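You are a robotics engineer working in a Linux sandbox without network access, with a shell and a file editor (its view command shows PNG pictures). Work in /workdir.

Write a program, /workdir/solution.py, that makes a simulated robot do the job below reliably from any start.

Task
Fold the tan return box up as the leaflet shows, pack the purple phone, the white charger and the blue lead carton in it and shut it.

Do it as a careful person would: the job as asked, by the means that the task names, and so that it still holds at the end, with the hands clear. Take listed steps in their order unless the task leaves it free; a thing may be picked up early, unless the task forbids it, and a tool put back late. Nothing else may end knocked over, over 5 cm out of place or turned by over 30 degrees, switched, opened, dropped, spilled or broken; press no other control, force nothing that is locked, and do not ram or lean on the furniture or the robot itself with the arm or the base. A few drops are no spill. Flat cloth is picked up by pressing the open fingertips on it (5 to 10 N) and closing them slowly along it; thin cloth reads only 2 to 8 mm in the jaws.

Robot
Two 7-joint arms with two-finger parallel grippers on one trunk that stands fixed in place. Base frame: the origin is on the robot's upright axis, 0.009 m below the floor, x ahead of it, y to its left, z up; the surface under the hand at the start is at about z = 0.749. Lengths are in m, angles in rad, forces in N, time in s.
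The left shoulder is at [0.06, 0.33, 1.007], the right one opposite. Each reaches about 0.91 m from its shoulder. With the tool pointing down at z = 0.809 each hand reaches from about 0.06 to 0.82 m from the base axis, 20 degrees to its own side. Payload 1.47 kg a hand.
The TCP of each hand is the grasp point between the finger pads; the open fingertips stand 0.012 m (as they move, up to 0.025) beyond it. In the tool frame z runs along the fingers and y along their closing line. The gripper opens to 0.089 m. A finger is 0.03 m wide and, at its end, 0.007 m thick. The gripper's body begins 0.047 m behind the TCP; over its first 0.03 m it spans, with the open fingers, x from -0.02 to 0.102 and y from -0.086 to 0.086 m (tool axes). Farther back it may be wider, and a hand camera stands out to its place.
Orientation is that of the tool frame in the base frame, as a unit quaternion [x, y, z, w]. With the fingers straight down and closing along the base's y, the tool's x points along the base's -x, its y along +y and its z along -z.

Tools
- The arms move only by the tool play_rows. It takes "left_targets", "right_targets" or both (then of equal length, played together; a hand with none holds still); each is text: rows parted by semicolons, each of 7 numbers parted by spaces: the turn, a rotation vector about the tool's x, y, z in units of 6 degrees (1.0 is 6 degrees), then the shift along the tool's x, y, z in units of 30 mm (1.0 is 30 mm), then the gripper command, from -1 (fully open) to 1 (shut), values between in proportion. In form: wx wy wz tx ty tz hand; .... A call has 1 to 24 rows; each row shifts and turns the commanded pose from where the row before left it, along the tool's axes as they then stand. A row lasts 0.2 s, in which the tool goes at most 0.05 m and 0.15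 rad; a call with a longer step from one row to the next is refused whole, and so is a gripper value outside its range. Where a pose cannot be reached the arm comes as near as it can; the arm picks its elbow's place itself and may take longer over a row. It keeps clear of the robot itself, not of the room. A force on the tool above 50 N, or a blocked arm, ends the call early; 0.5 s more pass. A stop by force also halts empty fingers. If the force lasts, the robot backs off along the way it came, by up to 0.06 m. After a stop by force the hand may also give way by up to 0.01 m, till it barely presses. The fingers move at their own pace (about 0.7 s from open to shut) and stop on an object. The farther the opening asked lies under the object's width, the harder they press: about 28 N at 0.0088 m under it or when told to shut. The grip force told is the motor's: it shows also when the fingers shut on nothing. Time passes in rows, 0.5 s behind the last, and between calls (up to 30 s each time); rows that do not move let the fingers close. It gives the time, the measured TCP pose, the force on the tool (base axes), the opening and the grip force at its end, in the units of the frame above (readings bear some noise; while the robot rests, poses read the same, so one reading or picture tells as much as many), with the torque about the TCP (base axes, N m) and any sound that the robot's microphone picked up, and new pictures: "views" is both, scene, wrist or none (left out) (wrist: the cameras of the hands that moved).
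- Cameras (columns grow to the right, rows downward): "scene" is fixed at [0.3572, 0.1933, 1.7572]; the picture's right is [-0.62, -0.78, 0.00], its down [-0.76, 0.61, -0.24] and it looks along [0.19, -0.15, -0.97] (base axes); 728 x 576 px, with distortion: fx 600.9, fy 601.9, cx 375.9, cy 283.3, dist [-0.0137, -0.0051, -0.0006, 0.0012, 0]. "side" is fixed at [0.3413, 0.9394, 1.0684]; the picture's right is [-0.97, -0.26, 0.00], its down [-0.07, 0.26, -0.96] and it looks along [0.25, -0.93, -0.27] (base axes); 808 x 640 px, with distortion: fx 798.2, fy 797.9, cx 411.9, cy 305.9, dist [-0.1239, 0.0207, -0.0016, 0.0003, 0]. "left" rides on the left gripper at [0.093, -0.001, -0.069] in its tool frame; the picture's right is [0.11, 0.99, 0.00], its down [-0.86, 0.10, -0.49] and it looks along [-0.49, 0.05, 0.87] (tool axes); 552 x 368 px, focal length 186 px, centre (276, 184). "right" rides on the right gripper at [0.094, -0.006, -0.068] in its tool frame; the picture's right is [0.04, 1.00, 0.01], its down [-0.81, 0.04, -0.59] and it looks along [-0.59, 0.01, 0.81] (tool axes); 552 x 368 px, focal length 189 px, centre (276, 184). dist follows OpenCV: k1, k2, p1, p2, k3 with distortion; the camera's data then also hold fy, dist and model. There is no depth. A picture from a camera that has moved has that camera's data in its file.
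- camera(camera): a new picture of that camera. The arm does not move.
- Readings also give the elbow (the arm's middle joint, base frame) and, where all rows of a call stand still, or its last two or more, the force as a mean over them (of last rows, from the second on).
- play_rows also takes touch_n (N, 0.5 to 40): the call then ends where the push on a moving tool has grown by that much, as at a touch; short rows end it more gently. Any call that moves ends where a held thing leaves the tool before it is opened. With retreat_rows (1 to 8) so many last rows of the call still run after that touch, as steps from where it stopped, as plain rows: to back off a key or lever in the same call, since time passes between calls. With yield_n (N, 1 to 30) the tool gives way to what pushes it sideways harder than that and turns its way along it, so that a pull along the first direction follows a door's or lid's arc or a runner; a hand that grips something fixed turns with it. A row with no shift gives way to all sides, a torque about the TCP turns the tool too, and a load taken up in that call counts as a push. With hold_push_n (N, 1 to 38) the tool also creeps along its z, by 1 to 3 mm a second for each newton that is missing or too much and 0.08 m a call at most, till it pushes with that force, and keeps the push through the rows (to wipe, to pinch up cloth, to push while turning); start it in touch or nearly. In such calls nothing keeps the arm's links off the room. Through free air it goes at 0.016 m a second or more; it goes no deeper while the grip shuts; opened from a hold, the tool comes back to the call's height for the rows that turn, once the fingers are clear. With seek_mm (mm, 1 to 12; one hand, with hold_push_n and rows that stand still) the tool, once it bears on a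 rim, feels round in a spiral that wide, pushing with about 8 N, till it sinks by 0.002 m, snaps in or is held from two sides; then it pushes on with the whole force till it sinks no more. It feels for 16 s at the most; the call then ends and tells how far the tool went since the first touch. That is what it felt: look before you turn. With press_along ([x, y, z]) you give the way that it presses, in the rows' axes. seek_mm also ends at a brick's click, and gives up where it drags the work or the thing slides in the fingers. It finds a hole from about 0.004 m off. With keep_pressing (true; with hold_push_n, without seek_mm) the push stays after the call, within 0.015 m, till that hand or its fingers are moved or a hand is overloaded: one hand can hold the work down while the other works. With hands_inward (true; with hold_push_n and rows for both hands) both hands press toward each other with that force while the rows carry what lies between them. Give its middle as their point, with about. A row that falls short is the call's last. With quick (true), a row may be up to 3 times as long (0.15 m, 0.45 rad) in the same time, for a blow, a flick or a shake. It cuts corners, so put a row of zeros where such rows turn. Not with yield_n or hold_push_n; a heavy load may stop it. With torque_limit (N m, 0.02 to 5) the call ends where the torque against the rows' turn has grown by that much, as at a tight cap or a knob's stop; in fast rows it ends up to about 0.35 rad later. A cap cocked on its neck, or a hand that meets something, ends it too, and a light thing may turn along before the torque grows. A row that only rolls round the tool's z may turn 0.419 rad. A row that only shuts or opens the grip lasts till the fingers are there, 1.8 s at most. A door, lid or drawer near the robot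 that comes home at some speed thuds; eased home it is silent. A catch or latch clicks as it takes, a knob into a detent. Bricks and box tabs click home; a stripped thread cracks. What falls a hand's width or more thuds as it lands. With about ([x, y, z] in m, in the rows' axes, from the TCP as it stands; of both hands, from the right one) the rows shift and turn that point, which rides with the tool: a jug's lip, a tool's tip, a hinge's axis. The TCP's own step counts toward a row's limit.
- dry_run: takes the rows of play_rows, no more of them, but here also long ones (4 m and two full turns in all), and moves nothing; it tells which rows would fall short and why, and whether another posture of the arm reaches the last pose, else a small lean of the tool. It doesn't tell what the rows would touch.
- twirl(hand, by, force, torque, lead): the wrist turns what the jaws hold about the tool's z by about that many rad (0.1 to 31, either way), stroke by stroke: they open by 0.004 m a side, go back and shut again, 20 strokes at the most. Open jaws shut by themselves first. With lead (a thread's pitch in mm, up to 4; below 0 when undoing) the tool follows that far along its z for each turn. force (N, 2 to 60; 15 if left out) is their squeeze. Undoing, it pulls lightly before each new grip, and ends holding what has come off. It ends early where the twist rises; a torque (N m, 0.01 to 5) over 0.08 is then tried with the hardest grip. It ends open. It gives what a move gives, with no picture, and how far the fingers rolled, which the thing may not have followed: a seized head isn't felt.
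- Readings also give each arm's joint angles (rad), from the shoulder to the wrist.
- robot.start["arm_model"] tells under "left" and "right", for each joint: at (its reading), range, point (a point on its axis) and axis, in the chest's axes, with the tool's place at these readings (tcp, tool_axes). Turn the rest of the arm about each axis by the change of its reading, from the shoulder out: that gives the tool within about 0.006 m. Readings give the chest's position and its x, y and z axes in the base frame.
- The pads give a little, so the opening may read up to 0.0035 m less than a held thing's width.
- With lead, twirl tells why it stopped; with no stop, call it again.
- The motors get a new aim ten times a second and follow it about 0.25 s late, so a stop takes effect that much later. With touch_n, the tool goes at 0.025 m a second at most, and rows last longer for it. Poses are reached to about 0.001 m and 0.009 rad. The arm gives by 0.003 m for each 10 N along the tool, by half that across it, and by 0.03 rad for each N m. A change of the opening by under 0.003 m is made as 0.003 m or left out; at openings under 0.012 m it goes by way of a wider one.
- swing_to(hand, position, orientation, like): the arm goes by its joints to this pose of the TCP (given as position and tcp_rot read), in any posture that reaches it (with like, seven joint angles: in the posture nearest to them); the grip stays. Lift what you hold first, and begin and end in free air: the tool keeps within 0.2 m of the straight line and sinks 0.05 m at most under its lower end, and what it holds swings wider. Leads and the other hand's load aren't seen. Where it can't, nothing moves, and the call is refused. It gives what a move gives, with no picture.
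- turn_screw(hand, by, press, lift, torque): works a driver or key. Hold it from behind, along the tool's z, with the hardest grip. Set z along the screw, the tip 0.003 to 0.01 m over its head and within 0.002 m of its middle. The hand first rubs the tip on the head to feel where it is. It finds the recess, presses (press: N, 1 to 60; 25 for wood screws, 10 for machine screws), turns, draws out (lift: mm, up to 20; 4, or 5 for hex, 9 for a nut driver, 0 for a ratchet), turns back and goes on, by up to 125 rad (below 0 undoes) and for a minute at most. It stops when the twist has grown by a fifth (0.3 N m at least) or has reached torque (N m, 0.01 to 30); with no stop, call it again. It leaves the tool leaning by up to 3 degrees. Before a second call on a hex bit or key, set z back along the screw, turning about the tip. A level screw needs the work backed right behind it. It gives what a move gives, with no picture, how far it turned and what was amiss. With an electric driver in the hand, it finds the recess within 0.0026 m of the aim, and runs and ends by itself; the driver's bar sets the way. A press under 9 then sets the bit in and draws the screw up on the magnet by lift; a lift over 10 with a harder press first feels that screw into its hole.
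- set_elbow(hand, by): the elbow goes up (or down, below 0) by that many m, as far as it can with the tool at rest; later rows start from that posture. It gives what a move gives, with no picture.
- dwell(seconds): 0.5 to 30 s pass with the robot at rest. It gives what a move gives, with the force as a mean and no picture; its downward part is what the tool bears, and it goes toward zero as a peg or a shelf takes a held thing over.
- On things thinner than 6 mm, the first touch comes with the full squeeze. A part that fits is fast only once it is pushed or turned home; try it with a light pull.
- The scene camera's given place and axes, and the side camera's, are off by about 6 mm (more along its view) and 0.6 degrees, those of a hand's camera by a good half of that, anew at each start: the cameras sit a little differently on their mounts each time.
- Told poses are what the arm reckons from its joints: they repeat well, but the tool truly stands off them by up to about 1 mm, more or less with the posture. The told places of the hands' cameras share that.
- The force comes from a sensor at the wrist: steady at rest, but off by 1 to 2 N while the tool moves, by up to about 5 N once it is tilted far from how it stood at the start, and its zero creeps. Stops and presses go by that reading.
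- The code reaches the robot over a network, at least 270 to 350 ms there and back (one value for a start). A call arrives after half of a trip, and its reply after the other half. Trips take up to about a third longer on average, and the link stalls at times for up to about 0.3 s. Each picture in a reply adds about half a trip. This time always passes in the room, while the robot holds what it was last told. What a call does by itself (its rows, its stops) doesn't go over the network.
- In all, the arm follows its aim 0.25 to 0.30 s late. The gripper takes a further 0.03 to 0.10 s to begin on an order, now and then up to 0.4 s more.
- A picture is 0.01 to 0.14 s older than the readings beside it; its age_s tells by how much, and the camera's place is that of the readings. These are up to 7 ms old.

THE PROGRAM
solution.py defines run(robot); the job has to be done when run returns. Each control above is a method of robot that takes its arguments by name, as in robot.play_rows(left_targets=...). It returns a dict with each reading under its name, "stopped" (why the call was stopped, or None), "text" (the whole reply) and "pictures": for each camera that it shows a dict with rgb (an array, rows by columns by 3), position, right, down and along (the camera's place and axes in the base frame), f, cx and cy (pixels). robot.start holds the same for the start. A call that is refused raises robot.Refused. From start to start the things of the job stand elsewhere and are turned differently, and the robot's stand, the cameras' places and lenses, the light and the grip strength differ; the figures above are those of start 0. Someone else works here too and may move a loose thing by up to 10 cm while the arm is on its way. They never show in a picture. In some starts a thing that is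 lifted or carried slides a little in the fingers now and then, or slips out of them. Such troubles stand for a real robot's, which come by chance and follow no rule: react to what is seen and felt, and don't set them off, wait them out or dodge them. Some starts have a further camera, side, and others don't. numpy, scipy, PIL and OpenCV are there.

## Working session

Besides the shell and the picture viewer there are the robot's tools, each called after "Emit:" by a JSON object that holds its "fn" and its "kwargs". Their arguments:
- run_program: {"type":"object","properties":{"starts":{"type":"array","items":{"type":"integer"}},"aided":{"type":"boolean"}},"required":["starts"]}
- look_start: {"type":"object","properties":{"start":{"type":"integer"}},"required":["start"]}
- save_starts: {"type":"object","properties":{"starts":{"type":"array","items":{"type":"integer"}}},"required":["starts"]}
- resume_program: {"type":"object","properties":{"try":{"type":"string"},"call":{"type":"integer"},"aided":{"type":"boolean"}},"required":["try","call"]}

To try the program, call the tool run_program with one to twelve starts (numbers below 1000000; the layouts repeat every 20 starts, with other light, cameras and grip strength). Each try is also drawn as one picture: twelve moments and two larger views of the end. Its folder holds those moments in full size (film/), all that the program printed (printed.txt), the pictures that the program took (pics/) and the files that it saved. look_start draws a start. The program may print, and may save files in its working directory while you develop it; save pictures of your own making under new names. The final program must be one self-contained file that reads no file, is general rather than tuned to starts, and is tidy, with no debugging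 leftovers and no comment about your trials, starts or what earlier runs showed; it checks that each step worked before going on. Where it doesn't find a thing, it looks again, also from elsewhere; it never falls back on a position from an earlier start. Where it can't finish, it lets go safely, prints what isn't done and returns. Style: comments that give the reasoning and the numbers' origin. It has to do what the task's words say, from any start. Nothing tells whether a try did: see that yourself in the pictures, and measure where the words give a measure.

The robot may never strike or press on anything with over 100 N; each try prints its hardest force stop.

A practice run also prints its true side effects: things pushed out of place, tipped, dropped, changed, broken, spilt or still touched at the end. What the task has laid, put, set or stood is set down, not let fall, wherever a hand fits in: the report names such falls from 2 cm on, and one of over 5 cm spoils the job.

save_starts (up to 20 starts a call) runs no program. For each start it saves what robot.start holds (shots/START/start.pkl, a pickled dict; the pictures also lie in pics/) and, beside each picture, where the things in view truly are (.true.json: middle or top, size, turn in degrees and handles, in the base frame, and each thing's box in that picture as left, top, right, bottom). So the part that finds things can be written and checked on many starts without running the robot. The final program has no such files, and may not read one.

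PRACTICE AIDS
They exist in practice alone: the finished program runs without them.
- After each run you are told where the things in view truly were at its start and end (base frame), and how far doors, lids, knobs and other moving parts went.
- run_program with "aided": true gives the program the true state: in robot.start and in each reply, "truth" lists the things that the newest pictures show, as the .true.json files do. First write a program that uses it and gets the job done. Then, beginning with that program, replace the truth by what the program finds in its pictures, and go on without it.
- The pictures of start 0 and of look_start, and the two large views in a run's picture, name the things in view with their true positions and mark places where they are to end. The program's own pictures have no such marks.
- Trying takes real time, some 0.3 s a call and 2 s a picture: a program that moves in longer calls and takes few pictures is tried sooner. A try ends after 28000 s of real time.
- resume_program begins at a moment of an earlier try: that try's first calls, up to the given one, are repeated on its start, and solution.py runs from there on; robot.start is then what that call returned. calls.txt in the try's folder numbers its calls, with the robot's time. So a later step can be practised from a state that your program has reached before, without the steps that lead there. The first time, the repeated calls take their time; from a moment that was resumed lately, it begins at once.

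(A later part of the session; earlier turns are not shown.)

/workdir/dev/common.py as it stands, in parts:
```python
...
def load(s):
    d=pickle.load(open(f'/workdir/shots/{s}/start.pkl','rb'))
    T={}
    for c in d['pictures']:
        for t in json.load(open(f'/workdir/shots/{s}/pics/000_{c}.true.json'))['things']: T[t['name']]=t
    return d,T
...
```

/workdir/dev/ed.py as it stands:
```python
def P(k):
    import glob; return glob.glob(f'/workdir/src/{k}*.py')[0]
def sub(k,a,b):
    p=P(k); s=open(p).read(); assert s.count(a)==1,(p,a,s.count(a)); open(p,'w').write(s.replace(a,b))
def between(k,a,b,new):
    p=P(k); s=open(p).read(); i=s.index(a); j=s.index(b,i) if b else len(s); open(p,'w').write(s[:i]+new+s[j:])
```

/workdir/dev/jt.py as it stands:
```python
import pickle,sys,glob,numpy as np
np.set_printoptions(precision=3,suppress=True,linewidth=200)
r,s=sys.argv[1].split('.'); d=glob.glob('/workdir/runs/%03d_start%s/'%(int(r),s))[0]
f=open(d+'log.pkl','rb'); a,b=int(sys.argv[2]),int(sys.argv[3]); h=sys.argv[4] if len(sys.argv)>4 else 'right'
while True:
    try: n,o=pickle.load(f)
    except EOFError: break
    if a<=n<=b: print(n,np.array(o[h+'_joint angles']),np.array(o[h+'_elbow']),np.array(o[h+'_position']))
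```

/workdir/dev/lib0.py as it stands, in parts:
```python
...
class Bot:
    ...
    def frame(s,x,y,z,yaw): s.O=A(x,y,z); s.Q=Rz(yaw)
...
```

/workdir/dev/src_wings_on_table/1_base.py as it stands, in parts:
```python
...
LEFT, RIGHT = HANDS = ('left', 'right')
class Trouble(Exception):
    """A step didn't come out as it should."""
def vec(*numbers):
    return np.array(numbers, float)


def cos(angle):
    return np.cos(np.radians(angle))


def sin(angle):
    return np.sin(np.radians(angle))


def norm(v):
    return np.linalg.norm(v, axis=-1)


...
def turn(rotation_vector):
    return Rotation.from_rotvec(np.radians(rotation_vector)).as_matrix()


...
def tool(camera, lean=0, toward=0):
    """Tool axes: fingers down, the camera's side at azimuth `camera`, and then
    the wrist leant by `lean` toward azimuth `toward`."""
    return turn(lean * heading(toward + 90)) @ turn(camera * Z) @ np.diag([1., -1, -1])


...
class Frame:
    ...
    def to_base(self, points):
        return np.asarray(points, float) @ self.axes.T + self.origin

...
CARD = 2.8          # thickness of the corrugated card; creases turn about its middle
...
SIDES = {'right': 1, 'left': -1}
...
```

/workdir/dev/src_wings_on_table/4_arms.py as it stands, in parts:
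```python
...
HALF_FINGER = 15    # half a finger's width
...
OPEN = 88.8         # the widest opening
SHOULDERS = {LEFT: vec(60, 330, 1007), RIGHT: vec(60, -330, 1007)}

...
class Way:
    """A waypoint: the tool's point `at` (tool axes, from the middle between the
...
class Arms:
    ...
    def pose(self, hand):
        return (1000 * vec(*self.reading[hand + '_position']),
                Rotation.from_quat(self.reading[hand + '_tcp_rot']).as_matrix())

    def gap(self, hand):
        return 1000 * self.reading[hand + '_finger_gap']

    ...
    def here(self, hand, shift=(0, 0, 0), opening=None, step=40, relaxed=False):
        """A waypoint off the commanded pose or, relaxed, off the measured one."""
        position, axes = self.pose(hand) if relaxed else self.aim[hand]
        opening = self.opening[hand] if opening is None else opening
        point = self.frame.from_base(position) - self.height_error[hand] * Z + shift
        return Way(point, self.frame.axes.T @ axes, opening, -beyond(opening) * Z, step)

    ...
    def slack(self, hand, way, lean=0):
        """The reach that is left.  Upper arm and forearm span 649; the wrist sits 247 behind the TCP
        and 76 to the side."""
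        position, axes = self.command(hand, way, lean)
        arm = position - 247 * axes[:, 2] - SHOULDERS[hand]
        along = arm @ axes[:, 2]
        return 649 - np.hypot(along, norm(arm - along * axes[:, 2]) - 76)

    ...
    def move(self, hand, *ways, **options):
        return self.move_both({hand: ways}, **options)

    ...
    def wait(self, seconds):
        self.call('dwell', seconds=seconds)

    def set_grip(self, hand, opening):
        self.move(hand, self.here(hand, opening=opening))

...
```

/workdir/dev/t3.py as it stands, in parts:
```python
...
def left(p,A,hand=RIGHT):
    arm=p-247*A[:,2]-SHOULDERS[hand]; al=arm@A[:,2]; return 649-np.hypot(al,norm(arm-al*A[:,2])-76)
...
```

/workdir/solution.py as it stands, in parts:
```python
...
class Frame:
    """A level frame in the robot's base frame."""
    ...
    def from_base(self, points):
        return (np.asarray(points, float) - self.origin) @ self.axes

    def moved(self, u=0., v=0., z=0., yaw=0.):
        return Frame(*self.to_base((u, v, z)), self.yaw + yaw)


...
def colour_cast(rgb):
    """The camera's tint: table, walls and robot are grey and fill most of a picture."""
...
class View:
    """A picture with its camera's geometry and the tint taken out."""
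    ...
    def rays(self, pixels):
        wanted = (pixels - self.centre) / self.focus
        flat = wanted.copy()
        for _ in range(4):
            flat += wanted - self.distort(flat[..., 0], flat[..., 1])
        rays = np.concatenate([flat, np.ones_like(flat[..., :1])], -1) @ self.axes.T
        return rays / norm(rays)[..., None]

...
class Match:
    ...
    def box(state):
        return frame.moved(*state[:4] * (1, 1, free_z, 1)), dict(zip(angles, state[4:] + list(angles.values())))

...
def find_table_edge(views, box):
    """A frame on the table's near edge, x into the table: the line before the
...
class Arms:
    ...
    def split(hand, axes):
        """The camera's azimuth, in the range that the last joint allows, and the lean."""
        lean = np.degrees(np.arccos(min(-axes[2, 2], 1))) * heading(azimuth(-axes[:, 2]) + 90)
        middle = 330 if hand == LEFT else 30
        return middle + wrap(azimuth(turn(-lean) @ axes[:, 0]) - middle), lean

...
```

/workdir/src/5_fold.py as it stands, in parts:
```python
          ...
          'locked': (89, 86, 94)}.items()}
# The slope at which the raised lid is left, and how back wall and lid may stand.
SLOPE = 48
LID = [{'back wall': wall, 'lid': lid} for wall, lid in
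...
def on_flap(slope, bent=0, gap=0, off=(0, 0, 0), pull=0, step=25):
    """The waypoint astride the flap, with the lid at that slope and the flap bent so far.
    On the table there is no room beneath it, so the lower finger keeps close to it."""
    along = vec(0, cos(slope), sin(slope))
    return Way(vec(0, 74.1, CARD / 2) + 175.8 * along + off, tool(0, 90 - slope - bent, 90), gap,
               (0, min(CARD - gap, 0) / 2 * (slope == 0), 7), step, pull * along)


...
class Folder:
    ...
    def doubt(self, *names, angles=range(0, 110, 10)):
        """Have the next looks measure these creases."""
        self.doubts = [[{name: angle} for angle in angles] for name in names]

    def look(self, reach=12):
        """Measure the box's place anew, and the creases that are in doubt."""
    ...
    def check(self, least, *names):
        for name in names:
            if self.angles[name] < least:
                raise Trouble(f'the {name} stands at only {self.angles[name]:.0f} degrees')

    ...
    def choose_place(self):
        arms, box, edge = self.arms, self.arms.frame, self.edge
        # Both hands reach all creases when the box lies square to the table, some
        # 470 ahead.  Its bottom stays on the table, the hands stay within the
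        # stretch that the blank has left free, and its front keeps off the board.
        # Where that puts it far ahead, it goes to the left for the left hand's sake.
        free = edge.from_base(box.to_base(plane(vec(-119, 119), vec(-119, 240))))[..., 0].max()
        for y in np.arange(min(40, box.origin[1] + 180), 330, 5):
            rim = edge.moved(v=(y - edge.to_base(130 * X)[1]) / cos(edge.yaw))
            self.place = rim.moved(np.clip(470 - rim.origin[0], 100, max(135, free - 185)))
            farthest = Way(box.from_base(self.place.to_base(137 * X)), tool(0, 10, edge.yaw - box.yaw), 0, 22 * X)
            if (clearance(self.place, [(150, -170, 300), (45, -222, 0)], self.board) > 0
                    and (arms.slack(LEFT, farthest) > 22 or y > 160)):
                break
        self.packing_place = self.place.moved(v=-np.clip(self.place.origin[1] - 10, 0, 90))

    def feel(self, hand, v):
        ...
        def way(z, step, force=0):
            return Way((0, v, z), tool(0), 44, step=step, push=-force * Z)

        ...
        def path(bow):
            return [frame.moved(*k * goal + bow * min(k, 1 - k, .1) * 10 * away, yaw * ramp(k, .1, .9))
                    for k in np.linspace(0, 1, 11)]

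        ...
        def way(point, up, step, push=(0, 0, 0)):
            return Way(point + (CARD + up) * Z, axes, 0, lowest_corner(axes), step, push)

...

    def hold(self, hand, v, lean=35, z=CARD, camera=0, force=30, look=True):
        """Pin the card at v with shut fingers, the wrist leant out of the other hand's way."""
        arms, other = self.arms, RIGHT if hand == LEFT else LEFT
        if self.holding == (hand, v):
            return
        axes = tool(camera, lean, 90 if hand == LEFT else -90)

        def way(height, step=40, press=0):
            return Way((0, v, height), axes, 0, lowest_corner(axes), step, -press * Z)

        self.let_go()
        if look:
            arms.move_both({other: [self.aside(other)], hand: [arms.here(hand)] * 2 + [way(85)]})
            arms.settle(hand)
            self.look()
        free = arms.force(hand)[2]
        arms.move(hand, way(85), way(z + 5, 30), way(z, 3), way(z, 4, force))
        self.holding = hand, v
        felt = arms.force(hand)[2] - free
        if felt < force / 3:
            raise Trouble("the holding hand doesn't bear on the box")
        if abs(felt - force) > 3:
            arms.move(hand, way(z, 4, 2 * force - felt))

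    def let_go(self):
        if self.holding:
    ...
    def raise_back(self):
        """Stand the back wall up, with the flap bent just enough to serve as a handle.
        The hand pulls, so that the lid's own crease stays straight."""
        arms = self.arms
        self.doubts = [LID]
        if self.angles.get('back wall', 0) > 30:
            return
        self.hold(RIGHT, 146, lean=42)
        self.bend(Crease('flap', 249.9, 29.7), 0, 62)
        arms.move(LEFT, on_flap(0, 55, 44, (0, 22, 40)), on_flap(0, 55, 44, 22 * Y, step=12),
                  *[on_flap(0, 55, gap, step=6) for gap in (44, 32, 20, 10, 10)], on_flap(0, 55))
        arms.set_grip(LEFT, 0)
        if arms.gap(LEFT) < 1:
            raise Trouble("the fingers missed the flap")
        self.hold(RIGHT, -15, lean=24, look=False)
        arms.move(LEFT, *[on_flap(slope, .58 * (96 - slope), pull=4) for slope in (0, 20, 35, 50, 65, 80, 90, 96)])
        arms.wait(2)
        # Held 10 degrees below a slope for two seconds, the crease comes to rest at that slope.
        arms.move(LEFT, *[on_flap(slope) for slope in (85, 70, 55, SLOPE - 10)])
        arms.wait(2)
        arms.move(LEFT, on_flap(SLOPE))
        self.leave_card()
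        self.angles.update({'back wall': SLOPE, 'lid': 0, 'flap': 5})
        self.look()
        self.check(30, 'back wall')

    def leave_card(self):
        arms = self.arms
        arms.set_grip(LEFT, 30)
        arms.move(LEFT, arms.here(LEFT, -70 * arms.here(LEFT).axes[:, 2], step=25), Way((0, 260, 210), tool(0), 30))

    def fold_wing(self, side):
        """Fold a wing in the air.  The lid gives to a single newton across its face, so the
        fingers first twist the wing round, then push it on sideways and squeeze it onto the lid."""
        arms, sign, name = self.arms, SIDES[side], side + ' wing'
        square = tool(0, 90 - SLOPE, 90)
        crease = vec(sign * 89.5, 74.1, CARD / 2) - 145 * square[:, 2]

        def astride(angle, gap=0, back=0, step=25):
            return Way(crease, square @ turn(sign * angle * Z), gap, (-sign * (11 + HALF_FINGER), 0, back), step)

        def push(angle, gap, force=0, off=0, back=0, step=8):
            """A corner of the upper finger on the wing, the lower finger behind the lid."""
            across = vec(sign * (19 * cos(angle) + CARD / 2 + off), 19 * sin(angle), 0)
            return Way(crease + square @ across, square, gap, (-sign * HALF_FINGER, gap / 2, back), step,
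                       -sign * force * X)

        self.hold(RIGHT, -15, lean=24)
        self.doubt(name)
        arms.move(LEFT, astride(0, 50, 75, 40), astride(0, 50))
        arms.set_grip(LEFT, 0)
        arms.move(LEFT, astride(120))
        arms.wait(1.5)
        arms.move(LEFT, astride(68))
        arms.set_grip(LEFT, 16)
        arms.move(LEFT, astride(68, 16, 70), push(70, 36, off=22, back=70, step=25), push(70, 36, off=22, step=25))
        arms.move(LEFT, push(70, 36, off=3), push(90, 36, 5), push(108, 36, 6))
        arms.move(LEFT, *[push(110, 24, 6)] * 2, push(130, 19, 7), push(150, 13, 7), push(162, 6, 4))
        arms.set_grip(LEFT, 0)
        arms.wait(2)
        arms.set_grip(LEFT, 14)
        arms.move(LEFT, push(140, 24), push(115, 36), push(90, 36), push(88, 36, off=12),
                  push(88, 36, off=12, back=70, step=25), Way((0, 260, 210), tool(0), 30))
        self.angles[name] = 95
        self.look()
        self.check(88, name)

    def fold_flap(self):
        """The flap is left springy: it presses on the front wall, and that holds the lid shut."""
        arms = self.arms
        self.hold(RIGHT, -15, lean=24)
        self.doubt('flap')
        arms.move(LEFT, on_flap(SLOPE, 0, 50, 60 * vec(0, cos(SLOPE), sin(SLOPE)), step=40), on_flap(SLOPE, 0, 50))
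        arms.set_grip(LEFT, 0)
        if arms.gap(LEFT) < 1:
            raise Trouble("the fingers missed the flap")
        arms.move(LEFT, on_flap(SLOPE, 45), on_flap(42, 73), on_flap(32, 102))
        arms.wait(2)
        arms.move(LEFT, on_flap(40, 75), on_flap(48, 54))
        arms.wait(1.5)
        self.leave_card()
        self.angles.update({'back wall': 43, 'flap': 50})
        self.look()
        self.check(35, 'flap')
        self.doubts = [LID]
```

```bash
cd /workdir && ./t 74 176 250 | cut -c1-170; ./v 74 . 3 1 >/dev/null; ls runs/074_start31/film
```

```text
[177] hold L:-20.0,269.5,169.9 F0.0,0.4,0.3 g30.1/0 R:0.6,148.4,87.9 F-0.9,-0.5,-0.2 g0.0/21 | IW=90 LBE=86 LS=89 RBE=86 RS=89 WT=88 | box -0.6,-0.3 -0
   look err [-1.1  0.6] -0.02 BW=0(-0.0) LID=0(0.0)
[180] hold R:0.5,149.4,5.2 F-1.6,-3.1,31.3 g0.0/20 |  | box 1.3,0.2 -0
[181] hover L:-0.2,243.3,100.3 F-0.0,0.3,0.1 g80.3/0 |  | box 1.3,0.2 -0
   look err [0.  0.1] 0.01 BW=0(-0.0) LID=0(0.1)
[184] pinch L:0.2,244.1,1.3 F-0.4,-0.1,9.6 g82.2/5 |  | box -0.0,0.2 -0
[185] pinch L:0.5,244.5,1.3 F-2.9,3.4,18.6 g73.2/8 |  | box -0.0,0.2 -0
[186] pinch L:0.6,244.2,9.9 F-0.1,0.4,0.2 g79.7/0 | F=16 | box -0.0,0.2 -0
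[187] bend L:1.8,261.6,4.4 F0.2,0.8,0.6 g43.7/0 |  | box -0.0,0.2 -0
[188] bend L:2.0,241.3,22.4 F-0.2,5.3,-1.0 g45.0/2 | F=62 | box -0.0,0.2 -0
[189] wait l:1.9,241.3,22.4 F0.3,4.8,-1.1 g44.3/2 r:-0.6,149.5,5.2 F-1.5,-3.1,31.4 g0.0/21 |  | box -0.0,0.2 -0
[190] bend L:1.0,256.3,57.0 F0.2,0.6,0.2 g43.7/0 | F=29 | box -0.0,0.2 -0
[191] raise_back L:1.1,252.6,7.8 F-0.4,3.7,2.6 g2.8/24 | F=55 | box -0.0,0.2 -0
[192] raise_back L:1.1,252.6,7.8 F0.1,4.1,2.8 g2.8/25 |  | box -0.0,0.2 -0
[193] let_go R:-0.2,148.5,89.9 F-0.7,-0.3,-0.1 g0.0/21 |  | box -0.5,-1.7 -0
[194] hold R:0.2,-11.4,3.1 F-5.2,0.1,34.1 g0.0/21 | FW=90 LFE=90 RFE=90 | box -1.2,-0.5 -0
[195] hold R:0.2,-11.4,3.3 F0.3,-0.5,23.9 g0.0/21 |  | box -1.2,-0.5 -0
[196] raise_back L:-0.2,54.1,184.2 F-2.8,2.0,-2.4 g3.1/25 | BW=90 F=-2 LID=9 RBE=90 | box -1.2,-0.5 -0
[197] wait l:-0.1,53.6,184.2 F-3.1,1.9,-2.5 g3.1/25 r:0.0,-10.9,3.3 F0.7,0.1,24.0 g0.0/21 |  | box -1.2,-0.5 -0
[198] raise_back L:0.9,217.8,115.0 F-0.9,3.2,2.5 g3.1/25 | BW=39 F=1 LID=-1 RBE=87 | box -1.2,-0.5 -0
[199] wait l:0.9,217.8,115.0 F-0.6,3.3,2.3 g3.1/25 r:0.1,-11.0,3.3 F0.4,-0.2,23.9 g0.0/21 |  | box -1.2,-0.5 -0
[200] raise_back L:1.0,196.5,138.4 F-1.0,3.4,2.5 g3.1/25 | BW=48 | box -1.2,-0.5 -0
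[201] leave_card L:0.1,194.6,137.3 F0.9,1.1,0.4 g30.1/0 | BW=44 F=9 | box -1.2,-0.5 -0
[202] leave_card L:0.2,258.6,209.4 F-0.1,0.5,0.0 g30.1/0 |  | box -1.2,-0.5 -0
   look err [-1.   0.2] 0.14 BW=42(42.4) LID=0(-0.5)
===== fold the lid's right wing
[205] fold_wing L:116.1,169.3,109.2 F0.2,1.1,0.7 g49.9/0 |  | box 0.5,-0.3 0
[206] fold_wing L:115.6,167.9,107.4 F1.4,0.5,0.4 g2.8/25 | BW=48 | box 0.5,-0.3 0
[207] fold_wing L:76.7,151.2,122.6 F1.6,-2.0,-3.7 g3.1/25 | F=-19 RW=119 | box 0.5,-0.3 0
[208] wait l:76.6,151.3,122.6 F1.1,-1.7,-3.5 g3.1/25 r:1.7,-10.7,3.3 F0.1,-0.0,24.2 g0.0/21 |  | box 0.5,-0.3 0
[209] fold_wing L:98.9,150.0,124.1 F-1.5,-1.0,-3.4 g2.8/25 | BW=49 F=-4 RW=68 | box 0.8,0.6 0
[210] fold_wing L:99.2,149.9,124.1 F1.7,1.1,0.7 g16.1/1 | BW=43 | box 0.8,0.6 0
[211] fold_wing L:134.8,169.4,109.4 F0.8,0.5,0.5 g36.0/0 | RW=66 | box 0.8,0.6 0
[212] fold_wing L:100.8,169.5,110.3 F6.4,2.1,1.7 g36.0/0 |  | box -1.2,1.1 1
[213] fold_wing L:93.8,171.1,115.5 F9.7,5.5,1.8 g5.9/25 | BW=50 RW=18 | box -7.5,0.6 7
[214] fold_wing L:91.5,170.5,114.6 F7.6,4.8,3.4 g4.0/7 | BW=54 RW=8 | box -8.4,0.8 7
[215] wait l:91.3,170.5,114.6 F6.7,5.3,4.2 g4.0/7 r:-2.7,-9.5,3.1 F-6.3,0.1,27.3 g0.0/21 |  | box -8.4,0.8 7
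[216] fold_wing L:90.9,171.1,114.5 F0.9,0.7,0.3 g13.9/0 | BW=48 RW=26 | box -8.4,0.8 7
[217] fold_wing L:0.5,258.0,210.3 F0.3,0.1,0.3 g30.1/0 | BW=42 | box -8.4,0.8 7
   look err [ 8.2 -1.6] -7.01 RW=95(26.4)
!!!!! TROUBLE the box isn't seen where it was
===== fold the lid's left wing
[220] fold_wing L:-115.1,168.6,110.0 F0.9,0.5,0.6 g49.9/0 |  | box -8.4,0.8 7
[221] fold_wing L:-115.3,166.8,108.4 F0.9,-1.8,0.6 g4.3/26 | F=4 LW=-4 LID=5 | box -7.5,0.6 7
[222] fold_wing L:-80.3,154.3,124.8 F-9.7,7.1,5.5 g3.7/25 | BW=53 F=-18 LW=117 LID=-4 | box 4.4,-1.3 1
[223] wait l:-79.8,154.2,124.8 F-9.4,7.7,6.2 g3.7/24 r:4.2,-11.7,3.4 F4.7,-0.0,21.0 g0.0/21 |  | box 4.4,-1.3 1
[224] fold_wing L:-98.6,151.2,125.4 F2.5,3.5,0.1 g2.8/24 | F=-4 LW=67 | box 3.2,-2.0 1
[225] fold_wing L:-99.6,149.2,125.2 F0.6,0.4,0.2 g16.1/0 | BW=45 | box 3.2,-2.0 1
[226] fold_wing L:-134.2,168.5,110.0 F0.9,0.7,0.5 g36.0/0 | BW=42 LW=65 | box 3.5,-1.1 1
[227] fold_wing L:-98.2,169.0,110.5 F-4.4,2.3,1.7 g36.0/1 |  | box 5.4,-1.6 -1
[228] fold_wing L:-88.1,167.1,114.0 F-8.0,6.6,8.0 g27.3/27 |  | box 8.3,-2.3 -3
[229] fold_wing L:-87.9,167.2,114.0 F-7.6,6.5,7.8 g27.3/26 |  | box 8.3,-2.3 -3
[230] wait l:-87.4,167.1,114.0 F-6.7,6.3,7.7 g27.3/26 r:4.0,-12.7,3.4 F3.4,-1.3,22.0 g0.0/21 |  | box 8.3,-2.3 -3
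[231] fold_wing L:-87.3,167.0,114.1 F1.1,0.2,0.5 g27.3/27 |  | box 8.3,-2.3 -3
[232] fold_wing L:0.0,257.2,210.2 F0.2,0.3,0.0 g30.1/0 |  | box 8.3,-2.3 -3
   look err [-1.8  0.8] -0.04 LW=68(64.4)
!!!!! TROUBLE the left wing stands at only 68 degrees
===== fold the lid's flap
[235] fold_flap L:0.2,193.3,137.4 F0.8,0.8,0.5 g49.9/0 | LID=0 | box 2.1,-1.3 0
[236] fold_flap L:-0.2,192.6,136.4 F1.1,0.7,0.4 g2.8/25 | BW=48 F=-1 | box 2.1,-1.3 0
[237] fold_flap L:0.8,216.7,101.1 F0.2,2.6,2.2 g3.1/26 | BW=32 F=100 | box 1.1,-1.1 0
[238] wait l:0.6,216.8,101.0 F0.6,2.5,2.3 g3.1/25 r:-2.1,-12.0,3.4 F2.2,-1.4,23.0 g0.0/21 |  | box 1.1,-1.1 0
[239] fold_flap L:0.3,187.2,140.5 F0.2,1.9,1.3 g2.8/26 | BW=48 F=53 | box 1.1,-1.1 0
[240] wait l:0.4,187.5,140.3 F-0.1,2.6,2.2 g2.8/25 r:-2.1,-12.0,3.4 F1.8,-1.6,23.2 g0.0/20 |  | box 1.1,-1.1 0
[241] leave_card L:-0.0,187.4,139.0 F0.2,0.4,0.0 g30.1/0 | BW=42 | box 1.1,-1.1 0
[242] leave_card L:0.1,256.8,210.5 F0.6,-0.1,0.0 g30.1/0 |  | box 1.1,-1.1 0
   look err [-1.1  0.7] -0.15 F=54(53.0)
===== pack the phone
00_0s.png
01_28s.png
02_52s.png
03_78s.png
04_105s.png
05_135s.png
06_183s.png
07_231s.png
08_293s.png
09_367s.png
10_456s.png
11_549s.png
```

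View /workdir/dev/a.png

```text
read_image /workdir/dev/a.png failed: ret.returncode=1, ret.stderr=b'convert: the picture is 3840x9000 pixels; each side may be at most 4096\n'
```

```bash
cd /workdir && python3 - <<'EOF'
import sys; sys.path.insert(0,'dev')
from ed import *
sub('5',"SLOPE = 48","SLOPE = 42.5")
sub('5',"# The slope at which the raised lid is left,","# The slope to which the raised lid springs back,")
sub('5','''        # Held 10 degrees below a slope for two seconds, the crease comes to rest at that slope.
        arms.move(LEFT, *[on_flap(slope) for slope in (85, 70, 55, SLOPE - 10)])
        arms.wait(2)
        arms.move(LEFT, on_flap(SLOPE))
''','''        arms.move(LEFT, *[on_flap(slope) for slope in (85, 70, 55, SLOPE)])
''')
sub('5','''        if abs(felt - force) > 3:
            arms.move(hand, way(z, 4, 2 * force - felt))
''','''        if abs(felt - force) > 3:
            lag = (arms.aim[hand][0] - arms.pose(hand)[0]) @ arms.frame.axes
            arms.move(hand, arms.here(hand, np.clip(force / felt - 1, -.3, max(25 / norm(lag) - 1, 0)) * lag))
''')
sub('5',"camera=0, force=30, look","camera=0, force=32, look")
sub('5','''        self.hold(RIGHT, -15, lean=24)
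        self.doubt(name)''','''        self.hold(RIGHT, 50)
        self.doubt(name)''')
sub('5',"vec(sign * (19 * cos(angle) + CARD / 2 + off), 19 * sin(angle), 0)","vec(sign * (20 * cos(angle) + CARD / 2 + off), 20 * sin(angle), 0)")
EOF
./mk e7 72.31 'right wing' 'raise the back'; cat v
```

```text
resume 072_start31 call 175
#!/usr/bin/env python3
"v run pattern [cols] [scale] [x0 y0 x1 y1]"
import sys,glob,cv2,numpy as np,re
a=sys.argv
d=sorted(glob.glob('/workdir/runs/*/'))[-1] if a[1]=='-' else glob.glob('/workdir/runs/%03d_start%s/'%(int(a[1].split('.')[0]),(a[1].split('.')+['*'])[1]))[0]
f=[x for x in sorted(glob.glob(d+'pics/*.png')+glob.glob(d+'*.png')+glob.glob(d+'film/*.png')) if re.search(a[2],x[len(d):]) and '/000_' not in x]
cols=int(a[3]) if len(a)>3 else 3; sc=float(a[4]) if len(a)>4 else 1
ims=[]
for x in f:
    im=cv2.imread(x)
    if len(a)>5: x0,y0,x1,y1=map(int,a[5:9]); im=im[y0:y1,x0:x1]
    im=(255*(im/255.)**.75).astype(np.uint8)
    im=cv2.resize(im,None,fx=sc,fy=sc,interpolation=cv2.INTER_CUBIC if sc>1 else cv2.INTER_AREA); cv2.putText(im,x.split('/')[-1][:-4],(3,14),0,.5,(0,255,0),1); ims.append(im)
h=max(i.shape[0] for i in ims); w=max(i.shape[1] for i in ims); cols=min(cols,len(ims))
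o=np.zeros((h*-(-len(ims)//cols),w*cols,3),np.uint8)
for k,i in enumerate(ims): o[k//cols*h:k//cols*h+i.shape[0],k%cols*w:k%cols*w+i.shape[1]]=i
cv2.imwrite('/workdir/dev/a.png',o); print(len(f),o.shape)
```

Emit:
{"fn": "resume_program", "kwargs": {"try": "072_start31", "call": 175, "aided": true}}

```text
start 31: the program ran to its end; ended at 550 s after 70 calls; force stops 0; side effects: return box is still touched; return box roll is still touched; picture: runs/075_start31/film.png
truly, at the start (base frame, m): tan return box middle [0.473, 0.206, 0.745], turned 13.0 degrees; purple phone middle [0.617, -0.159, 0.779], turned 81.0 degrees; tan return box inside top [0.472, 0.208, 0.746], turned 13.0 degrees; white charger middle [0.684, -0.137, 0.761], turned 49.0 degrees; blue lead carton middle [0.765, -0.123, 0.759], turned 51.0 degrees; tan return box left side middle [0.362, 0.181, 0.745], turned to 0.0 degrees (shut 90.0, open 0.0); tan return box front wall middle [0.493, 0.115, 0.745], turned to -0.0 degrees (shut 90.0, open 0.0); tan return box left front ear middle [0.383, 0.089, 0.745], turned to 0.0 degrees (shut 90.0, open 0.0); tan return box wall top middle [0.498, 0.093, 0.745], turned to 0.0 degrees (shut 90.0, open 0.0); tan return box inner wall middle [0.502, 0.072, 0.745], turned to 0.0 degrees (shut 90.0, open 0.0); tan return box back wall middle [0.452, 0.297, 0.745], turned to -0.0 degrees (shut 90.0, open 0.0); tan return box left back ear middle [0.342, 0.272, 0.745], turned to 0.0 degrees (shut 90.0, open 0.0); tan return box right side middle [0.583, 0.23, 0.745], turned to 0.0 degrees (shut 90.0, open 0.0); tan return box right front ear middle [0.603, 0.138, 0.745], turned to 0.0 degrees (shut 90.0, open 0.0); red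 job board middle [0.69, -0.156, 0.757], turned 95.0 degrees; tan return box right back ear middle [0.563, 0.321, 0.745], turned to 0.0 degrees (shut 90.0, open 0.0)
truly, at the end (base frame, m): tan return box middle [0.46, 0.022, 0.745], turned 15.0 degrees; purple phone middle [0.617, -0.159, 0.779], turned 81.0 degrees; tan return box inside top [0.459, 0.023, 0.746], turned 15.0 degrees; white charger middle [0.684, -0.137, 0.761], turned 49.0 degrees; blue lead carton middle [0.765, -0.123, 0.759], turned 51.0 degrees; tan return box inner wall middle [0.477, -0.043, 0.764], turned to 90.5 degrees (shut 90.0, open 0.0); tan return box wall top middle [0.478, -0.047, 0.783], turned to 88.5 degrees (shut 90.0, open 0.0); tan return box front wall middle [0.479, -0.05, 0.764], turned to 89.9 degrees (shut 90.0, open 0.0); tan return box right front ear middle [0.547, -0.028, 0.764], turned to 89.5 degrees (shut 90.0, open 0.0); tan return box left side middle [0.369, -0.003, 0.764], turned to 89.1 degrees (shut 90.0, open 0.0); tan return box right side middle [0.551, 0.046, 0.764], turned to 89.1 degrees (shut 90.0, open 0.0); tan return box back wall middle [0.436, 0.107, 0.758], turned to 42.8 degrees (shut 90.0, open 0.0); tan return box lid flap middle [0.407, 0.215, 0.88], turned to 53.6 degrees (shut 90.0, open 0.0); tan return box left back ear middle [0.371, 0.072, 0.764], turned to 86.0 degrees (shut 90.0, open 0.0); tan return box right back ear middle [0.511, 0.11, 0.764], turned to 86.6 degrees (shut 90.0, open 0.0); tan return box lid middle [0.42, 0.168, 0.818], turned to 0.6 degrees (shut 90.0, open 0.0)
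truly, parts that move: tan return box left side turns from 90 (shut) to 0 (open) degrees: 0 at the start, 0 to 89.1 on the way, 89.1 at the end; tan return box front wall turns from 90 (shut) to 0 (open) degrees: -0 at the start, -0 to 90.1 on the way, 89.9 at the end; tan return box left front ear turns from 90 (shut) to 0 (open) degrees: 0 at the start, 0 to 89.5 on the way, 89.5 at the end; tan return box wall top turns from 90 (shut) to 0 (open) degrees: 0 at the start, 0 to 88.5 on the way, 88.5 at the end; tan return box inner wall turns from 90 (shut) to 0 (open) degrees: 0 at the start, 0 to 90.5 on the way, 90.5 at the end; tan return box back wall turns from 90 (shut) to 0 (open) degrees: -0 at the start, -0.1 to 90.6 on the way, 42.8 at the end; tan return box left back ear turns from 90 (shut) to 0 (open) degrees: 0 at the start, 0 to 90 on the way, 86 at the end; tan return box right side turns from 90 (shut) to 0 (open) degrees: 0 at the start, 0 to 89.1 on the way, 89.1 at the end
  at call 223
Trying to fold the lid's right wing: the right wing stands at only 85 degrees.
  at call 230
Trying to fold the lid's left wing: left hand out of reach, approached as far as the arm can: row 13 (row 13: joint 2, 4 at its end (1 is at the shoulder); short by 0.012 m and 0.0 rad).
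time 548.6 calls 245
```

```bash
cd /workdir && ./t 75 192 260 | cut -c1-170
```

```text
[192] raise_back L:0.6,252.1,7.2 F1.0,2.7,3.0 g2.8/25 | F=55 | box 0.7,-0.5 -0
[193] raise_back L:0.6,252.1,7.1 F1.6,2.2,3.5 g2.8/25 |  | box 0.7,-0.5 -0
[194] let_go R:-0.3,147.5,89.1 F-0.7,-0.4,-0.1 g0.0/21 |  | box 0.7,-0.5 -0
[195] hold R:0.0,-11.5,2.9 F-8.2,-0.1,38.7 g0.0/20 | FW=90 RFE=90 | box 0.7,-0.5 -0
[196] hold R:0.0,-11.5,3.0 F-6.2,0.3,31.5 g0.0/21 |  | box 0.7,-0.5 -0
[197] raise_back L:0.4,53.8,183.1 F-2.3,2.3,-5.2 g3.1/25 | BW=90 F=-2 LBE=90 LID=8 RBE=90 | box 1.0,0.5 -0
[198] wait l:0.6,53.9,183.1 F-2.0,2.3,-5.3 g3.1/25 r:0.1,-11.3,3.0 F-5.6,0.2,31.0 g0.0/21 |  | box 1.0,0.5 -0
[199] raise_back L:-0.0,208.0,125.6 F-1.4,1.9,1.7 g3.1/25 | BW=43 F=0 LBE=86 LID=-1 RBE=87 | box 1.0,0.5 -0
[200] leave_card L:0.1,207.1,124.4 F0.6,1.0,0.9 g30.1/0 | F=9 | box 1.0,0.5 -0
[201] leave_card L:0.2,259.0,210.1 F0.3,0.7,0.1 g30.1/0 |  | box 1.0,0.5 -0
   look err [-1.2 -0.1] 0.07 BW=42(42.5) LID=0(-0.6)
===== fold the lid's right wing
[204] let_go R:0.4,-12.5,87.1 F-0.7,-0.1,-0.1 g0.0/21 |  | box 1.2,0.3 -0
[205] hold L:-19.8,268.5,169.2 F0.0,0.5,0.3 g30.1/0 R:0.7,53.5,87.2 F-1.1,-0.6,0.0 g0.0/21 |  | box 1.2,0.3 -0
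   look err [ 0.3 -0.2] 0.02 BW=44(42.5) LID=0(-0.6)
[208] hold R:0.5,53.7,3.7 F-0.9,-1.5,30.9 g0.0/21 |  | box -0.2,0.4 -0
[209] fold_wing L:116.0,179.3,98.7 F0.6,0.4,0.2 g49.9/0 |  | box -0.2,0.4 -0
[210] fold_wing L:115.6,177.9,97.8 F-1.2,0.2,0.5 g2.8/25 |  | box -0.2,0.4 -0
[211] fold_wing L:75.8,162.3,115.1 F-1.8,-1.5,-1.2 g3.1/25 | F=-17 RW=119 | box -0.2,0.4 -0
[212] wait l:75.9,162.2,115.1 F-1.2,-1.5,-1.4 g3.1/25 r:0.8,54.0,3.8 F-0.4,-1.2,31.1 g0.0/21 |  | box -0.2,0.4 -0
[213] fold_wing L:99.1,161.6,116.2 F-0.7,-2.1,-2.6 g2.8/25 | F=-4 RW=68 | box -0.2,0.4 -0
[214] fold_wing L:98.8,161.2,116.2 F0.7,0.7,0.4 g16.1/0 | RW=66 | box -0.2,0.4 -0
[215] fold_wing L:134.8,178.9,100.6 F0.7,0.8,0.5 g36.0/0 |  | box -0.2,0.4 -0
[216] fold_wing L:98.6,178.1,99.9 F4.9,0.8,0.6 g36.0/0 | RW=107 | box -0.2,0.4 -0
[217] fold_wing L:89.3,178.1,102.5 F8.1,2.0,0.4 g8.4/10 | RW=154 | box -1.0,1.6 1
[218] fold_wing L:88.6,178.7,102.1 F6.2,2.8,1.5 g8.1/9 |  | box -1.0,1.6 1
[219] wait l:88.3,178.7,102.1 F5.7,3.0,1.9 g8.1/9 r:-1.7,55.5,3.5 F-3.7,-1.0,32.2 g0.0/21 |  | box -1.9,1.8 1
[220] fold_wing L:88.1,178.3,102.6 F3.4,0.9,0.8 g14.9/1 | RW=133 | box -1.9,1.8 1
[221] fold_wing L:0.9,258.7,209.4 F0.6,0.3,0.0 g29.5/0 |  | box -1.9,1.8 1
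   look err [-2. -0.] -0.02 RW=85(132.7)
!!!!! TROUBLE the right wing stands at only 85 degrees
===== fold the lid's left wing
[224] fold_wing L:-113.7,179.5,99.2 F1.0,0.7,0.5 g49.6/0 |  | box 2.3,-0.3 -0
[225] fold_wing L:-114.1,178.3,98.2 F-0.8,0.2,0.6 g2.8/25 |  | box 2.3,-0.3 -0
[226] fold_wing L:-76.2,163.0,114.8 F-1.7,-0.4,-2.2 g3.1/25 | BW=46 F=-18 LW=120 LID=-3 | box 2.3,-0.3 -0
[227] wait l:-75.8,163.2,114.8 F-1.2,-1.0,-2.7 g3.1/25 r:3.4,54.0,3.5 F-1.7,-0.2,31.4 g0.0/20 |  | box 2.3,-0.3 -0
[228] fold_wing L:-97.3,162.7,115.9 F1.3,-1.9,-2.7 g2.8/25 | F=-4 LW=68 | box 2.6,0.7 -0
[229] fold_wing L:-98.0,161.2,116.0 F1.1,0.6,0.3 g16.1/0 | BW=43 LW=66 | box 2.6,0.7 -0
[230] fold_wing L:-133.4,222.0,139.8 F0.6,0.7,0.7 g36.0/0 |  | box 2.6,0.7 -0 left hand out of reach, approached as far as the arm can: row 13 (row 13: joint 2, 4 at its 
!!!!! TROUBLE left hand out of reach, approached as far as the arm can: row 13 (row 13: joint 2, 4 at its end (1 is at the shoulder); short by 0.012 m and 0.0 rad)
===== fold the lid's flap
[231] let_go R:4.1,53.2,87.7 F-0.8,-0.4,-0.2 g0.0/21 | RW=92 | box 2.6,0.7 -0
[232] hold L:-19.4,269.8,170.2 F0.3,0.2,-0.1 g30.1/0 R:0.2,-11.3,86.7 F-0.8,-0.6,-0.4 g0.0/20 |  | box 2.6,0.7 -0
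   look err [-0.9  0. ] -0.06 LW=69(66.2)
[235] hold R:0.5,-11.0,3.0 F-1.1,-0.1,31.9 g0.0/21 | LFE=90 | box 1.0,0.4 0
[236] fold_flap L:-0.4,208.3,125.1 F0.5,0.8,0.5 g49.9/0 |  | box 1.0,0.4 0
[237] fold_flap L:0.1,207.6,123.7 F2.5,0.4,0.4 g2.8/25 | F=1 LID=-0 | box 1.0,0.4 0
[238] fold_flap L:0.8,217.4,100.9 F1.9,-1.7,-0.3 g3.1/24 | BW=32 F=100 | box 1.0,0.4 0
[239] wait l:0.6,217.4,100.9 F2.0,-2.0,-0.6 g3.1/25 r:0.3,-10.8,3.0 F-1.4,-0.2,32.2 g0.0/21 |  | box 1.0,0.4 0
[240] fold_flap L:0.6,189.5,139.5 F1.1,2.7,2.4 g3.1/25 | BW=47 F=54 | box 1.0,0.4 0
[241] wait l:0.5,189.7,139.4 F1.0,2.8,2.4 g3.1/25 r:0.3,-10.8,3.0 F-0.9,-0.3,31.8 g0.0/21 |  | box 1.0,0.4 0
[242] leave_card L:0.0,189.8,138.5 F0.3,0.3,-0.2 g30.1/0 | BW=43 | box 1.0,0.4 0
[243] leave_card L:0.3,259.7,209.7 F0.4,0.5,0.0 g30.1/0 |  | box 1.0,0.4 0
   look err [-1.7  0.8] -0.01 F=55(53.6)
===== pack the phone
```

```bash
cd /workdir && python3 dev/jt.py 75.31 209 232 left; python3 - <<'EOF'
import pickle,glob,io,sys
sys.path.insert(0,'/workdir/dev')
src=open('/workdir/solution.py').read(); G={'__name__':'x'}; exec(src,G)
seen=set()
for d in sorted(glob.glob('/workdir/runs/07[0-3]*/'))[::-1]:
    k=int(d.split('start')[1][:-1])%20
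    if k in seen: continue
    f=open(d+'states.pkl','rb'); last=None
    try:
        while True: last=pickle.load(f)
    except EOFError: pass
    j,a=G['Un'](io.BytesIO(last[2])).load(); seen.add(k)
    print(k,j['place'].origin,j['packing_place'].origin,j['place'].yaw,'from edge %.0f'%j['edge'].from_base(j['place'].origin)[0])
EOF
```

```text
209 [ 0.063  0.188 -0.175  2.3    1.18   0.955 -0.735] [0.166 0.332 1.285] [0.525 0.239 0.858]
210 [ 0.063  0.185 -0.173  2.302  1.18   0.953 -0.737] [0.165 0.332 1.285] [0.525 0.238 0.858]
211 [ 0.045  0.042 -0.093  2.431  1.178  0.909 -2.779] [0.125 0.332 1.298] [0.49  0.214 0.875]
212 [ 0.047  0.044 -0.093  2.429  1.176  0.909 -2.777] [0.125 0.332 1.297] [0.491 0.214 0.875]
213 [ 0.047  0.105 -0.106  2.351  1.166  0.925 -1.859] [0.143 0.332 1.293] [0.513 0.219 0.877]
214 [ 0.047  0.101 -0.106  2.353  1.166  0.923 -1.859] [0.142 0.332 1.293] [0.513 0.218 0.877]
215 [ 0.021  0.23  -0.141  2.232  1.152  0.967 -0.707] [0.178 0.335 1.28 ] [0.544 0.244 0.861]
216 [ 0.031  0.136 -0.131  2.36   1.175  0.935 -0.735] [0.151 0.334 1.29 ] [0.509 0.234 0.86 ]
217 [ 0.037  0.098 -0.129  2.4    1.182  0.922 -0.735] [0.14  0.334 1.294] [0.499 0.232 0.863]
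218 [ 0.035  0.098 -0.129  2.4    1.178  0.925 -0.733] [0.141 0.334 1.294] [0.499 0.233 0.863]
219 [ 0.035  0.098 -0.129  2.4    1.178  0.925 -0.733] [0.14  0.334 1.294] [0.498 0.233 0.863]
220 [ 0.035  0.094 -0.129  2.403  1.18   0.922 -0.731] [0.139 0.334 1.294] [0.498 0.232 0.863]
221 [-0.028 -0.447  0.18   2.433  0.08   1.147  0.347] [-0.02   0.318  1.294] [0.399 0.271 0.978]
224 [ 0.864 -1.457 -1.721  3.129 -1.225  0.742  0.876] [-0.09   0.586  1.032] [0.296 0.18  0.859]
225 [ 0.86  -1.457 -1.719  3.131 -1.223  0.742  0.873] [-0.091  0.585  1.032] [0.295 0.18  0.859]
226 [ 1.073 -1.084 -1.429  3.044 -0.679  0.393  2.766] [-0.016  0.579  1.151] [0.336 0.175 0.875]
227 [ 1.073 -1.084 -1.429  3.044 -0.679  0.393  2.766] [-0.016  0.579  1.151] [0.337 0.176 0.875]
228 [ 1.018 -1.26  -1.527  3.086 -0.99   0.52   2.058] [-0.042  0.594  1.099] [0.316 0.17  0.876]
229 [ 1.023 -1.255 -1.522  3.087 -0.991  0.515  2.066] [-0.04   0.594  1.1  ] [0.315 0.168 0.877]
230 [ 0.475 -2.018 -1.616  3.163 -1.035  1.4    0.848] [-0.15   0.497  0.878] [0.265 0.217 0.9  ]
231 [ 0.476 -2.016 -1.613  3.163 -1.033  1.398  0.85 ] [-0.15   0.497  0.879] [0.266 0.217 0.9  ]
232 [ 1.497 -1.169 -1.005  2.519 -0.888  1.545  1.251] [0.086 0.591 1.147] [0.368 0.276 0.939]
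9 [503.9  41.6 748.4] [502.3  10.  748.4] -3.0 from edge 100
5 [564.3 160.3 751.6] [578.4  71.4 751.6] 9.0 from edge 100
7 [480.    0.4 751. ] [480.    0.4 751. ] -11.5 from edge 100
18 [466.2 176.7 736.1] [484.2  88.5 736.1] 11.5 from edge 189
12 [557.  133.7 736.8] [560.9  43.8 736.8] 2.5 from edge 100
1 [539.6  88.4 737.9] [530.8  10.5 737.9] -6.5 from edge 100
6 [466.6  10.1 728.9] [466.6  10.1 728.9] -5.5 from edge 140
19 [603.1 164.5 744.7] [604.6  74.5 744.7] 1.0 from edge 100
11 [459.8  12.1 749.5] [459.8  12.1 749.5] 14.0 from edge 152
3 [467.1  11.2 755.8] [467.1  11.2 755.8] -11.5 from edge 100
2 [452.6  11.4 732.3] [452.6  11.4 732.3] -11.0 from edge 144
```

```bash
cd /workdir && cat > dev/t12.py <<'EOF'
import pickle,glob,io,sys,json,numpy as np
src=open('/workdir/solution.py').read(); G={'__name__':'x'}; exec(src,G); globals().update(G)
C={3:[(1338,137),(1224,184)],4:[(1699,78),(1560,121)],7:[(982,495),(1040,360)],19:[(1658,994),(1572,1091)],15:[(207,1108),(318,1020)],16:[(592,1162),(650,1020)],9:[(1646,392),(1646,510)],14:[(1662,716),(1582,812)],
   1:[(505,59),(650,48)],2:[(808,106),(955,77)],5:[(218,360),(278,456)],6:[(440,392),(577,396)],10:[(144,668),(268,674)],11:[(597,810),(735,752)],12:[(933,665),(1018,724)],13:[(1238,797),(1335,857)],17:[(882,1160),(1018,1145)],18:[(1310,970),(1405,1025)],0:[(162,98),(50,175)],8:[(1250,368),(1362,398)]}
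for s in sorted(C):
    st=pickle.load(open(f'/workdir/shots/{s}/start.pkl','rb')); p=st['pictures']['scene']; v=View(p,colour_cast(p['rgb'])); h,w=v.grey.shape
    T={}
    for f in glob.glob(f'/workdir/shots/{s}/pics/*.true.json'):
        d=json.load(open(f)); d=d if isinstance(d,list) else d.get('things',d)
        for t in d: T[t['name']]=t
    b=T['tan return box']; box=Frame(*(1000*vec(*b['centre'])),b['yaw'])
    views=[View(q,colour_cast(q['rgb'])) for q in st['pictures'].values()]
    e=find_table_edge(views,box)
    px=(np.array(C[s],float)-((s%5)*380,(s//5)*300))*(w/380,h/300); r=v.rays(px); P=v.eye+r*((box.origin[2]-v.eye[2])/r[:,2:])
    if e: e=e.moved(v=-e.origin[1]/cos(e.yaw)); print(s,'edge x0 %.0f yaw %.1f'%(e.origin[0],e.yaw),'box',e.from_base(box.origin)[:2],'%.0f'%(box.yaw-e.yaw),'leaflet',e.from_base(P)[:,:2].round().tolist())
    else: print(s,'no edge')
EOF
python3 dev/t12.py
```

```text
0 edge x0 385 yaw 7.5 box [193. 141.] -6 leaflet [[375.0, -28.0], [448.0, 413.0]]
1 edge x0 428 yaw -6.5 box [205.   84.8] -2 leaflet [[399.0, 154.0], [427.0, -269.0]]
2 edge x0 295 yaw -10.5 box [259.    4.3] -22 leaflet [[533.0, 258.0], [454.0, -174.0]]
3 edge x0 347 yaw -11.5 box [136.   63.4] -14 leaflet [[341.0, -32.0], [479.0, 372.0]]
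4 edge x0 502 yaw 9.0 box [154.  147.7] 2 leaflet [[456.0, -61.0], [498.0, 396.0]]
5 edge x0 472 yaw 9.0 box [178.  141.9] -11 leaflet [[453.0, 342.0], [504.0, -103.0]]
6 edge x0 320 yaw -4.5 box [172. 150.] 38 leaflet [[471.0, 379.0], [389.0, -37.0]]
7 edge x0 368 yaw -11.5 box [ 184.  -154.4] -18 leaflet [[431.0, -364.0], [433.0, 127.0]]
8 edge x0 245 yaw -7.5 box [256.   87.2] 36 leaflet [[389.0, 390.0], [449.0, -15.0]]
9 edge x0 388 yaw 1.0 box [172.  54.] 22 leaflet [[438.0, -316.0], [453.0, 130.0]]
10 edge x0 329 yaw 6.5 box [211.  183.3] 16 leaflet [[420.0, 283.0], [561.0, -149.0]]
11 edge x0 305 yaw 14.5 box [214.  157.4] -2 leaflet [[404.0, -42.0], [431.0, 462.0]]
12 edge x0 450 yaw 2.5 box [208.  243.2] 8 leaflet [[342.0, 363.0], [493.0, -5.0]]
13 edge x0 245 yaw -3.5 box [268.  146.6] 26 leaflet [[466.0, -155.0], [474.0, 247.0]]
14 edge x0 422 yaw -12.0 box [202.  -19.4] 39 leaflet [[437.0, -171.0], [527.0, 299.0]]
15 edge x0 462 yaw -9.5 box [151.  -87.3] 8 leaflet [[381.0, -225.0], [506.0, 269.0]]
16 edge x0 346 yaw 7.0 box [241.  224.3] -14 leaflet [[479.0, -110.0], [402.0, 342.0]]
17 edge x0 410 yaw -4.0 box [157.   89.2] 13 leaflet [[502.0, -261.0], [420.0, 158.0]]
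18 edge x0 308 yaw 11.5 box [274.   91.2] 46 leaflet [[484.0, 194.0], [443.0, -207.0]]
19 edge x0 491 yaw -0.5 box [187.   40.6] 40 leaflet [[424.0, -126.0], [464.0, 346.0]]
```

```bash
cd /workdir && python3 - <<'EOF'
import sys; sys.path.insert(0,'dev')
from ed import *
between('5',"    def fold_wing(self","    def fold_flap(",'''    def fold_wing(self, side):
        """Fold a wing in the air.  The lid gives to a single newton across its face, so the
        fingers first twist the wing round, then push it on sideways and squeeze it onto the lid."""
        arms, sign, name = self.arms, SIDES[side], side + ' wing'
        square = tool(0, 90 - SLOPE, 90)
        crease = vec(sign * 89.5, 74.1, CARD / 2) - 145 * square[:, 2]

        def astride(angle, gap=0, back=0, step=25):
            return Way(crease, square @ turn(sign * angle * Z), gap, (-sign * (11 + HALF_FINGER), 0, back), step)

        def push(angle, gap, force=0, off=0, back=0, step=8):
            """A corner of the upper finger on the wing, the lower finger behind the lid."""
            corner = vec(sign * (23 * cos(angle) + CARD / 2 * sin(angle) + off), 23 * sin(angle), 0)
            return Way(crease + square @ corner, square, gap, (-sign * HALF_FINGER, gap / 2, back), step,
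                       -sign * force * X)

        self.hold(RIGHT, 50)
        self.doubt(name)
        start = self.angles.get(name, 0)
        if start < 58:
            arms.move(LEFT, astride(start, 50, 70, 40), astride(start, 50))
            self.take_card(name)
            arms.move(LEFT, astride(122))
            arms.wait(1.5)
            arms.move(LEFT, astride(68))
            arms.set_grip(LEFT, 16)
            arms.move(LEFT, astride(68, 16, 68))
            self.angles[name] = 67
        arms.move(LEFT, push(70, 38, off=14, back=68, step=30), push(70, 38, off=14, step=25))
        arms.move(LEFT, push(70, 38, off=3), push(90, 38, 4), push(108, 38, 5))
        arms.move(LEFT, *[push(112, 28, 5)] * 2, push(132, 23, 5), push(150, 16, 5), push(164, 8, 4))
        arms.set_grip(LEFT, 0)
        arms.wait(2)
        squeezed = arms.gap(LEFT)
        arms.set_grip(LEFT, 16)
        arms.move(LEFT, push(140, 27), push(115, 38), push(90, 38), push(88, 38, off=12),
                  push(88, 38, off=12, back=68, step=25), Way((0, 260, 210), tool(0), 30))
        self.angles[name] = 95
        self.look()
        self.check(75, name)
        if not 1.7 * CARD < squeezed < 11:
            raise Trouble(f"the {name} didn't lie on the lid in the grip")

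''')
sub('5','''        arms.set_grip(LEFT, 0)
        if arms.gap(LEFT) < 1:
            raise Trouble("the fingers missed the flap")
        self.hold(''','''        self.take_card('flap')
        self.hold(''')
sub('5','''        arms.set_grip(LEFT, 0)
        if arms.gap(LEFT) < 1:
            raise Trouble("the fingers missed the flap")
''','''        self.take_card('flap')
''')
sub('5','''    def leave_card(self):''','''    def take_card(self, name):
        self.arms.set_grip(LEFT, 0)
        if not 1 < self.arms.gap(LEFT) < 8:
            raise Trouble(f'the fingers missed the {name}')

    def leave_card(self):''')
sub('5','''        self.packing_place = self.place.moved(v=-np.clip(self.place.origin[1] - 10, 0, 90))
''','''        # Later it comes nearer the right hand, as far as leaves the left wrist
        # 185 from its shoulder at the near wing; the elbow folds no further.
        for v in np.arange(-np.clip(self.place.origin[1] - 10, 0, 90), 140, 10):
            self.packing_place = self.place.moved(v=v)
            nearest = box.from_base(self.packing_place.to_base((-128, 230, 145)))
            if arms.slack(LEFT, Way(nearest, tool(0, 90 - SLOPE, 90 + edge.yaw - box.yaw))) < ARM - 185:
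                break
''')
sub('4','''        """The reach that is left.  Upper arm and forearm span 649; the wrist sits 247 behind the TCP
        and 76 to the side."""''','''        """The reach that is left.  The wrist sits 247 behind the TCP and 76 to the side."""''')
sub('4',"return 649 - np.hypot","return ARM - np.hypot")
sub('4',"SHOULDERS = {","ARM = 649           # from shoulder to wrist, stretched\nSHOULDERS = {")
EOF
./mk e1
```

```text
(no output)
```

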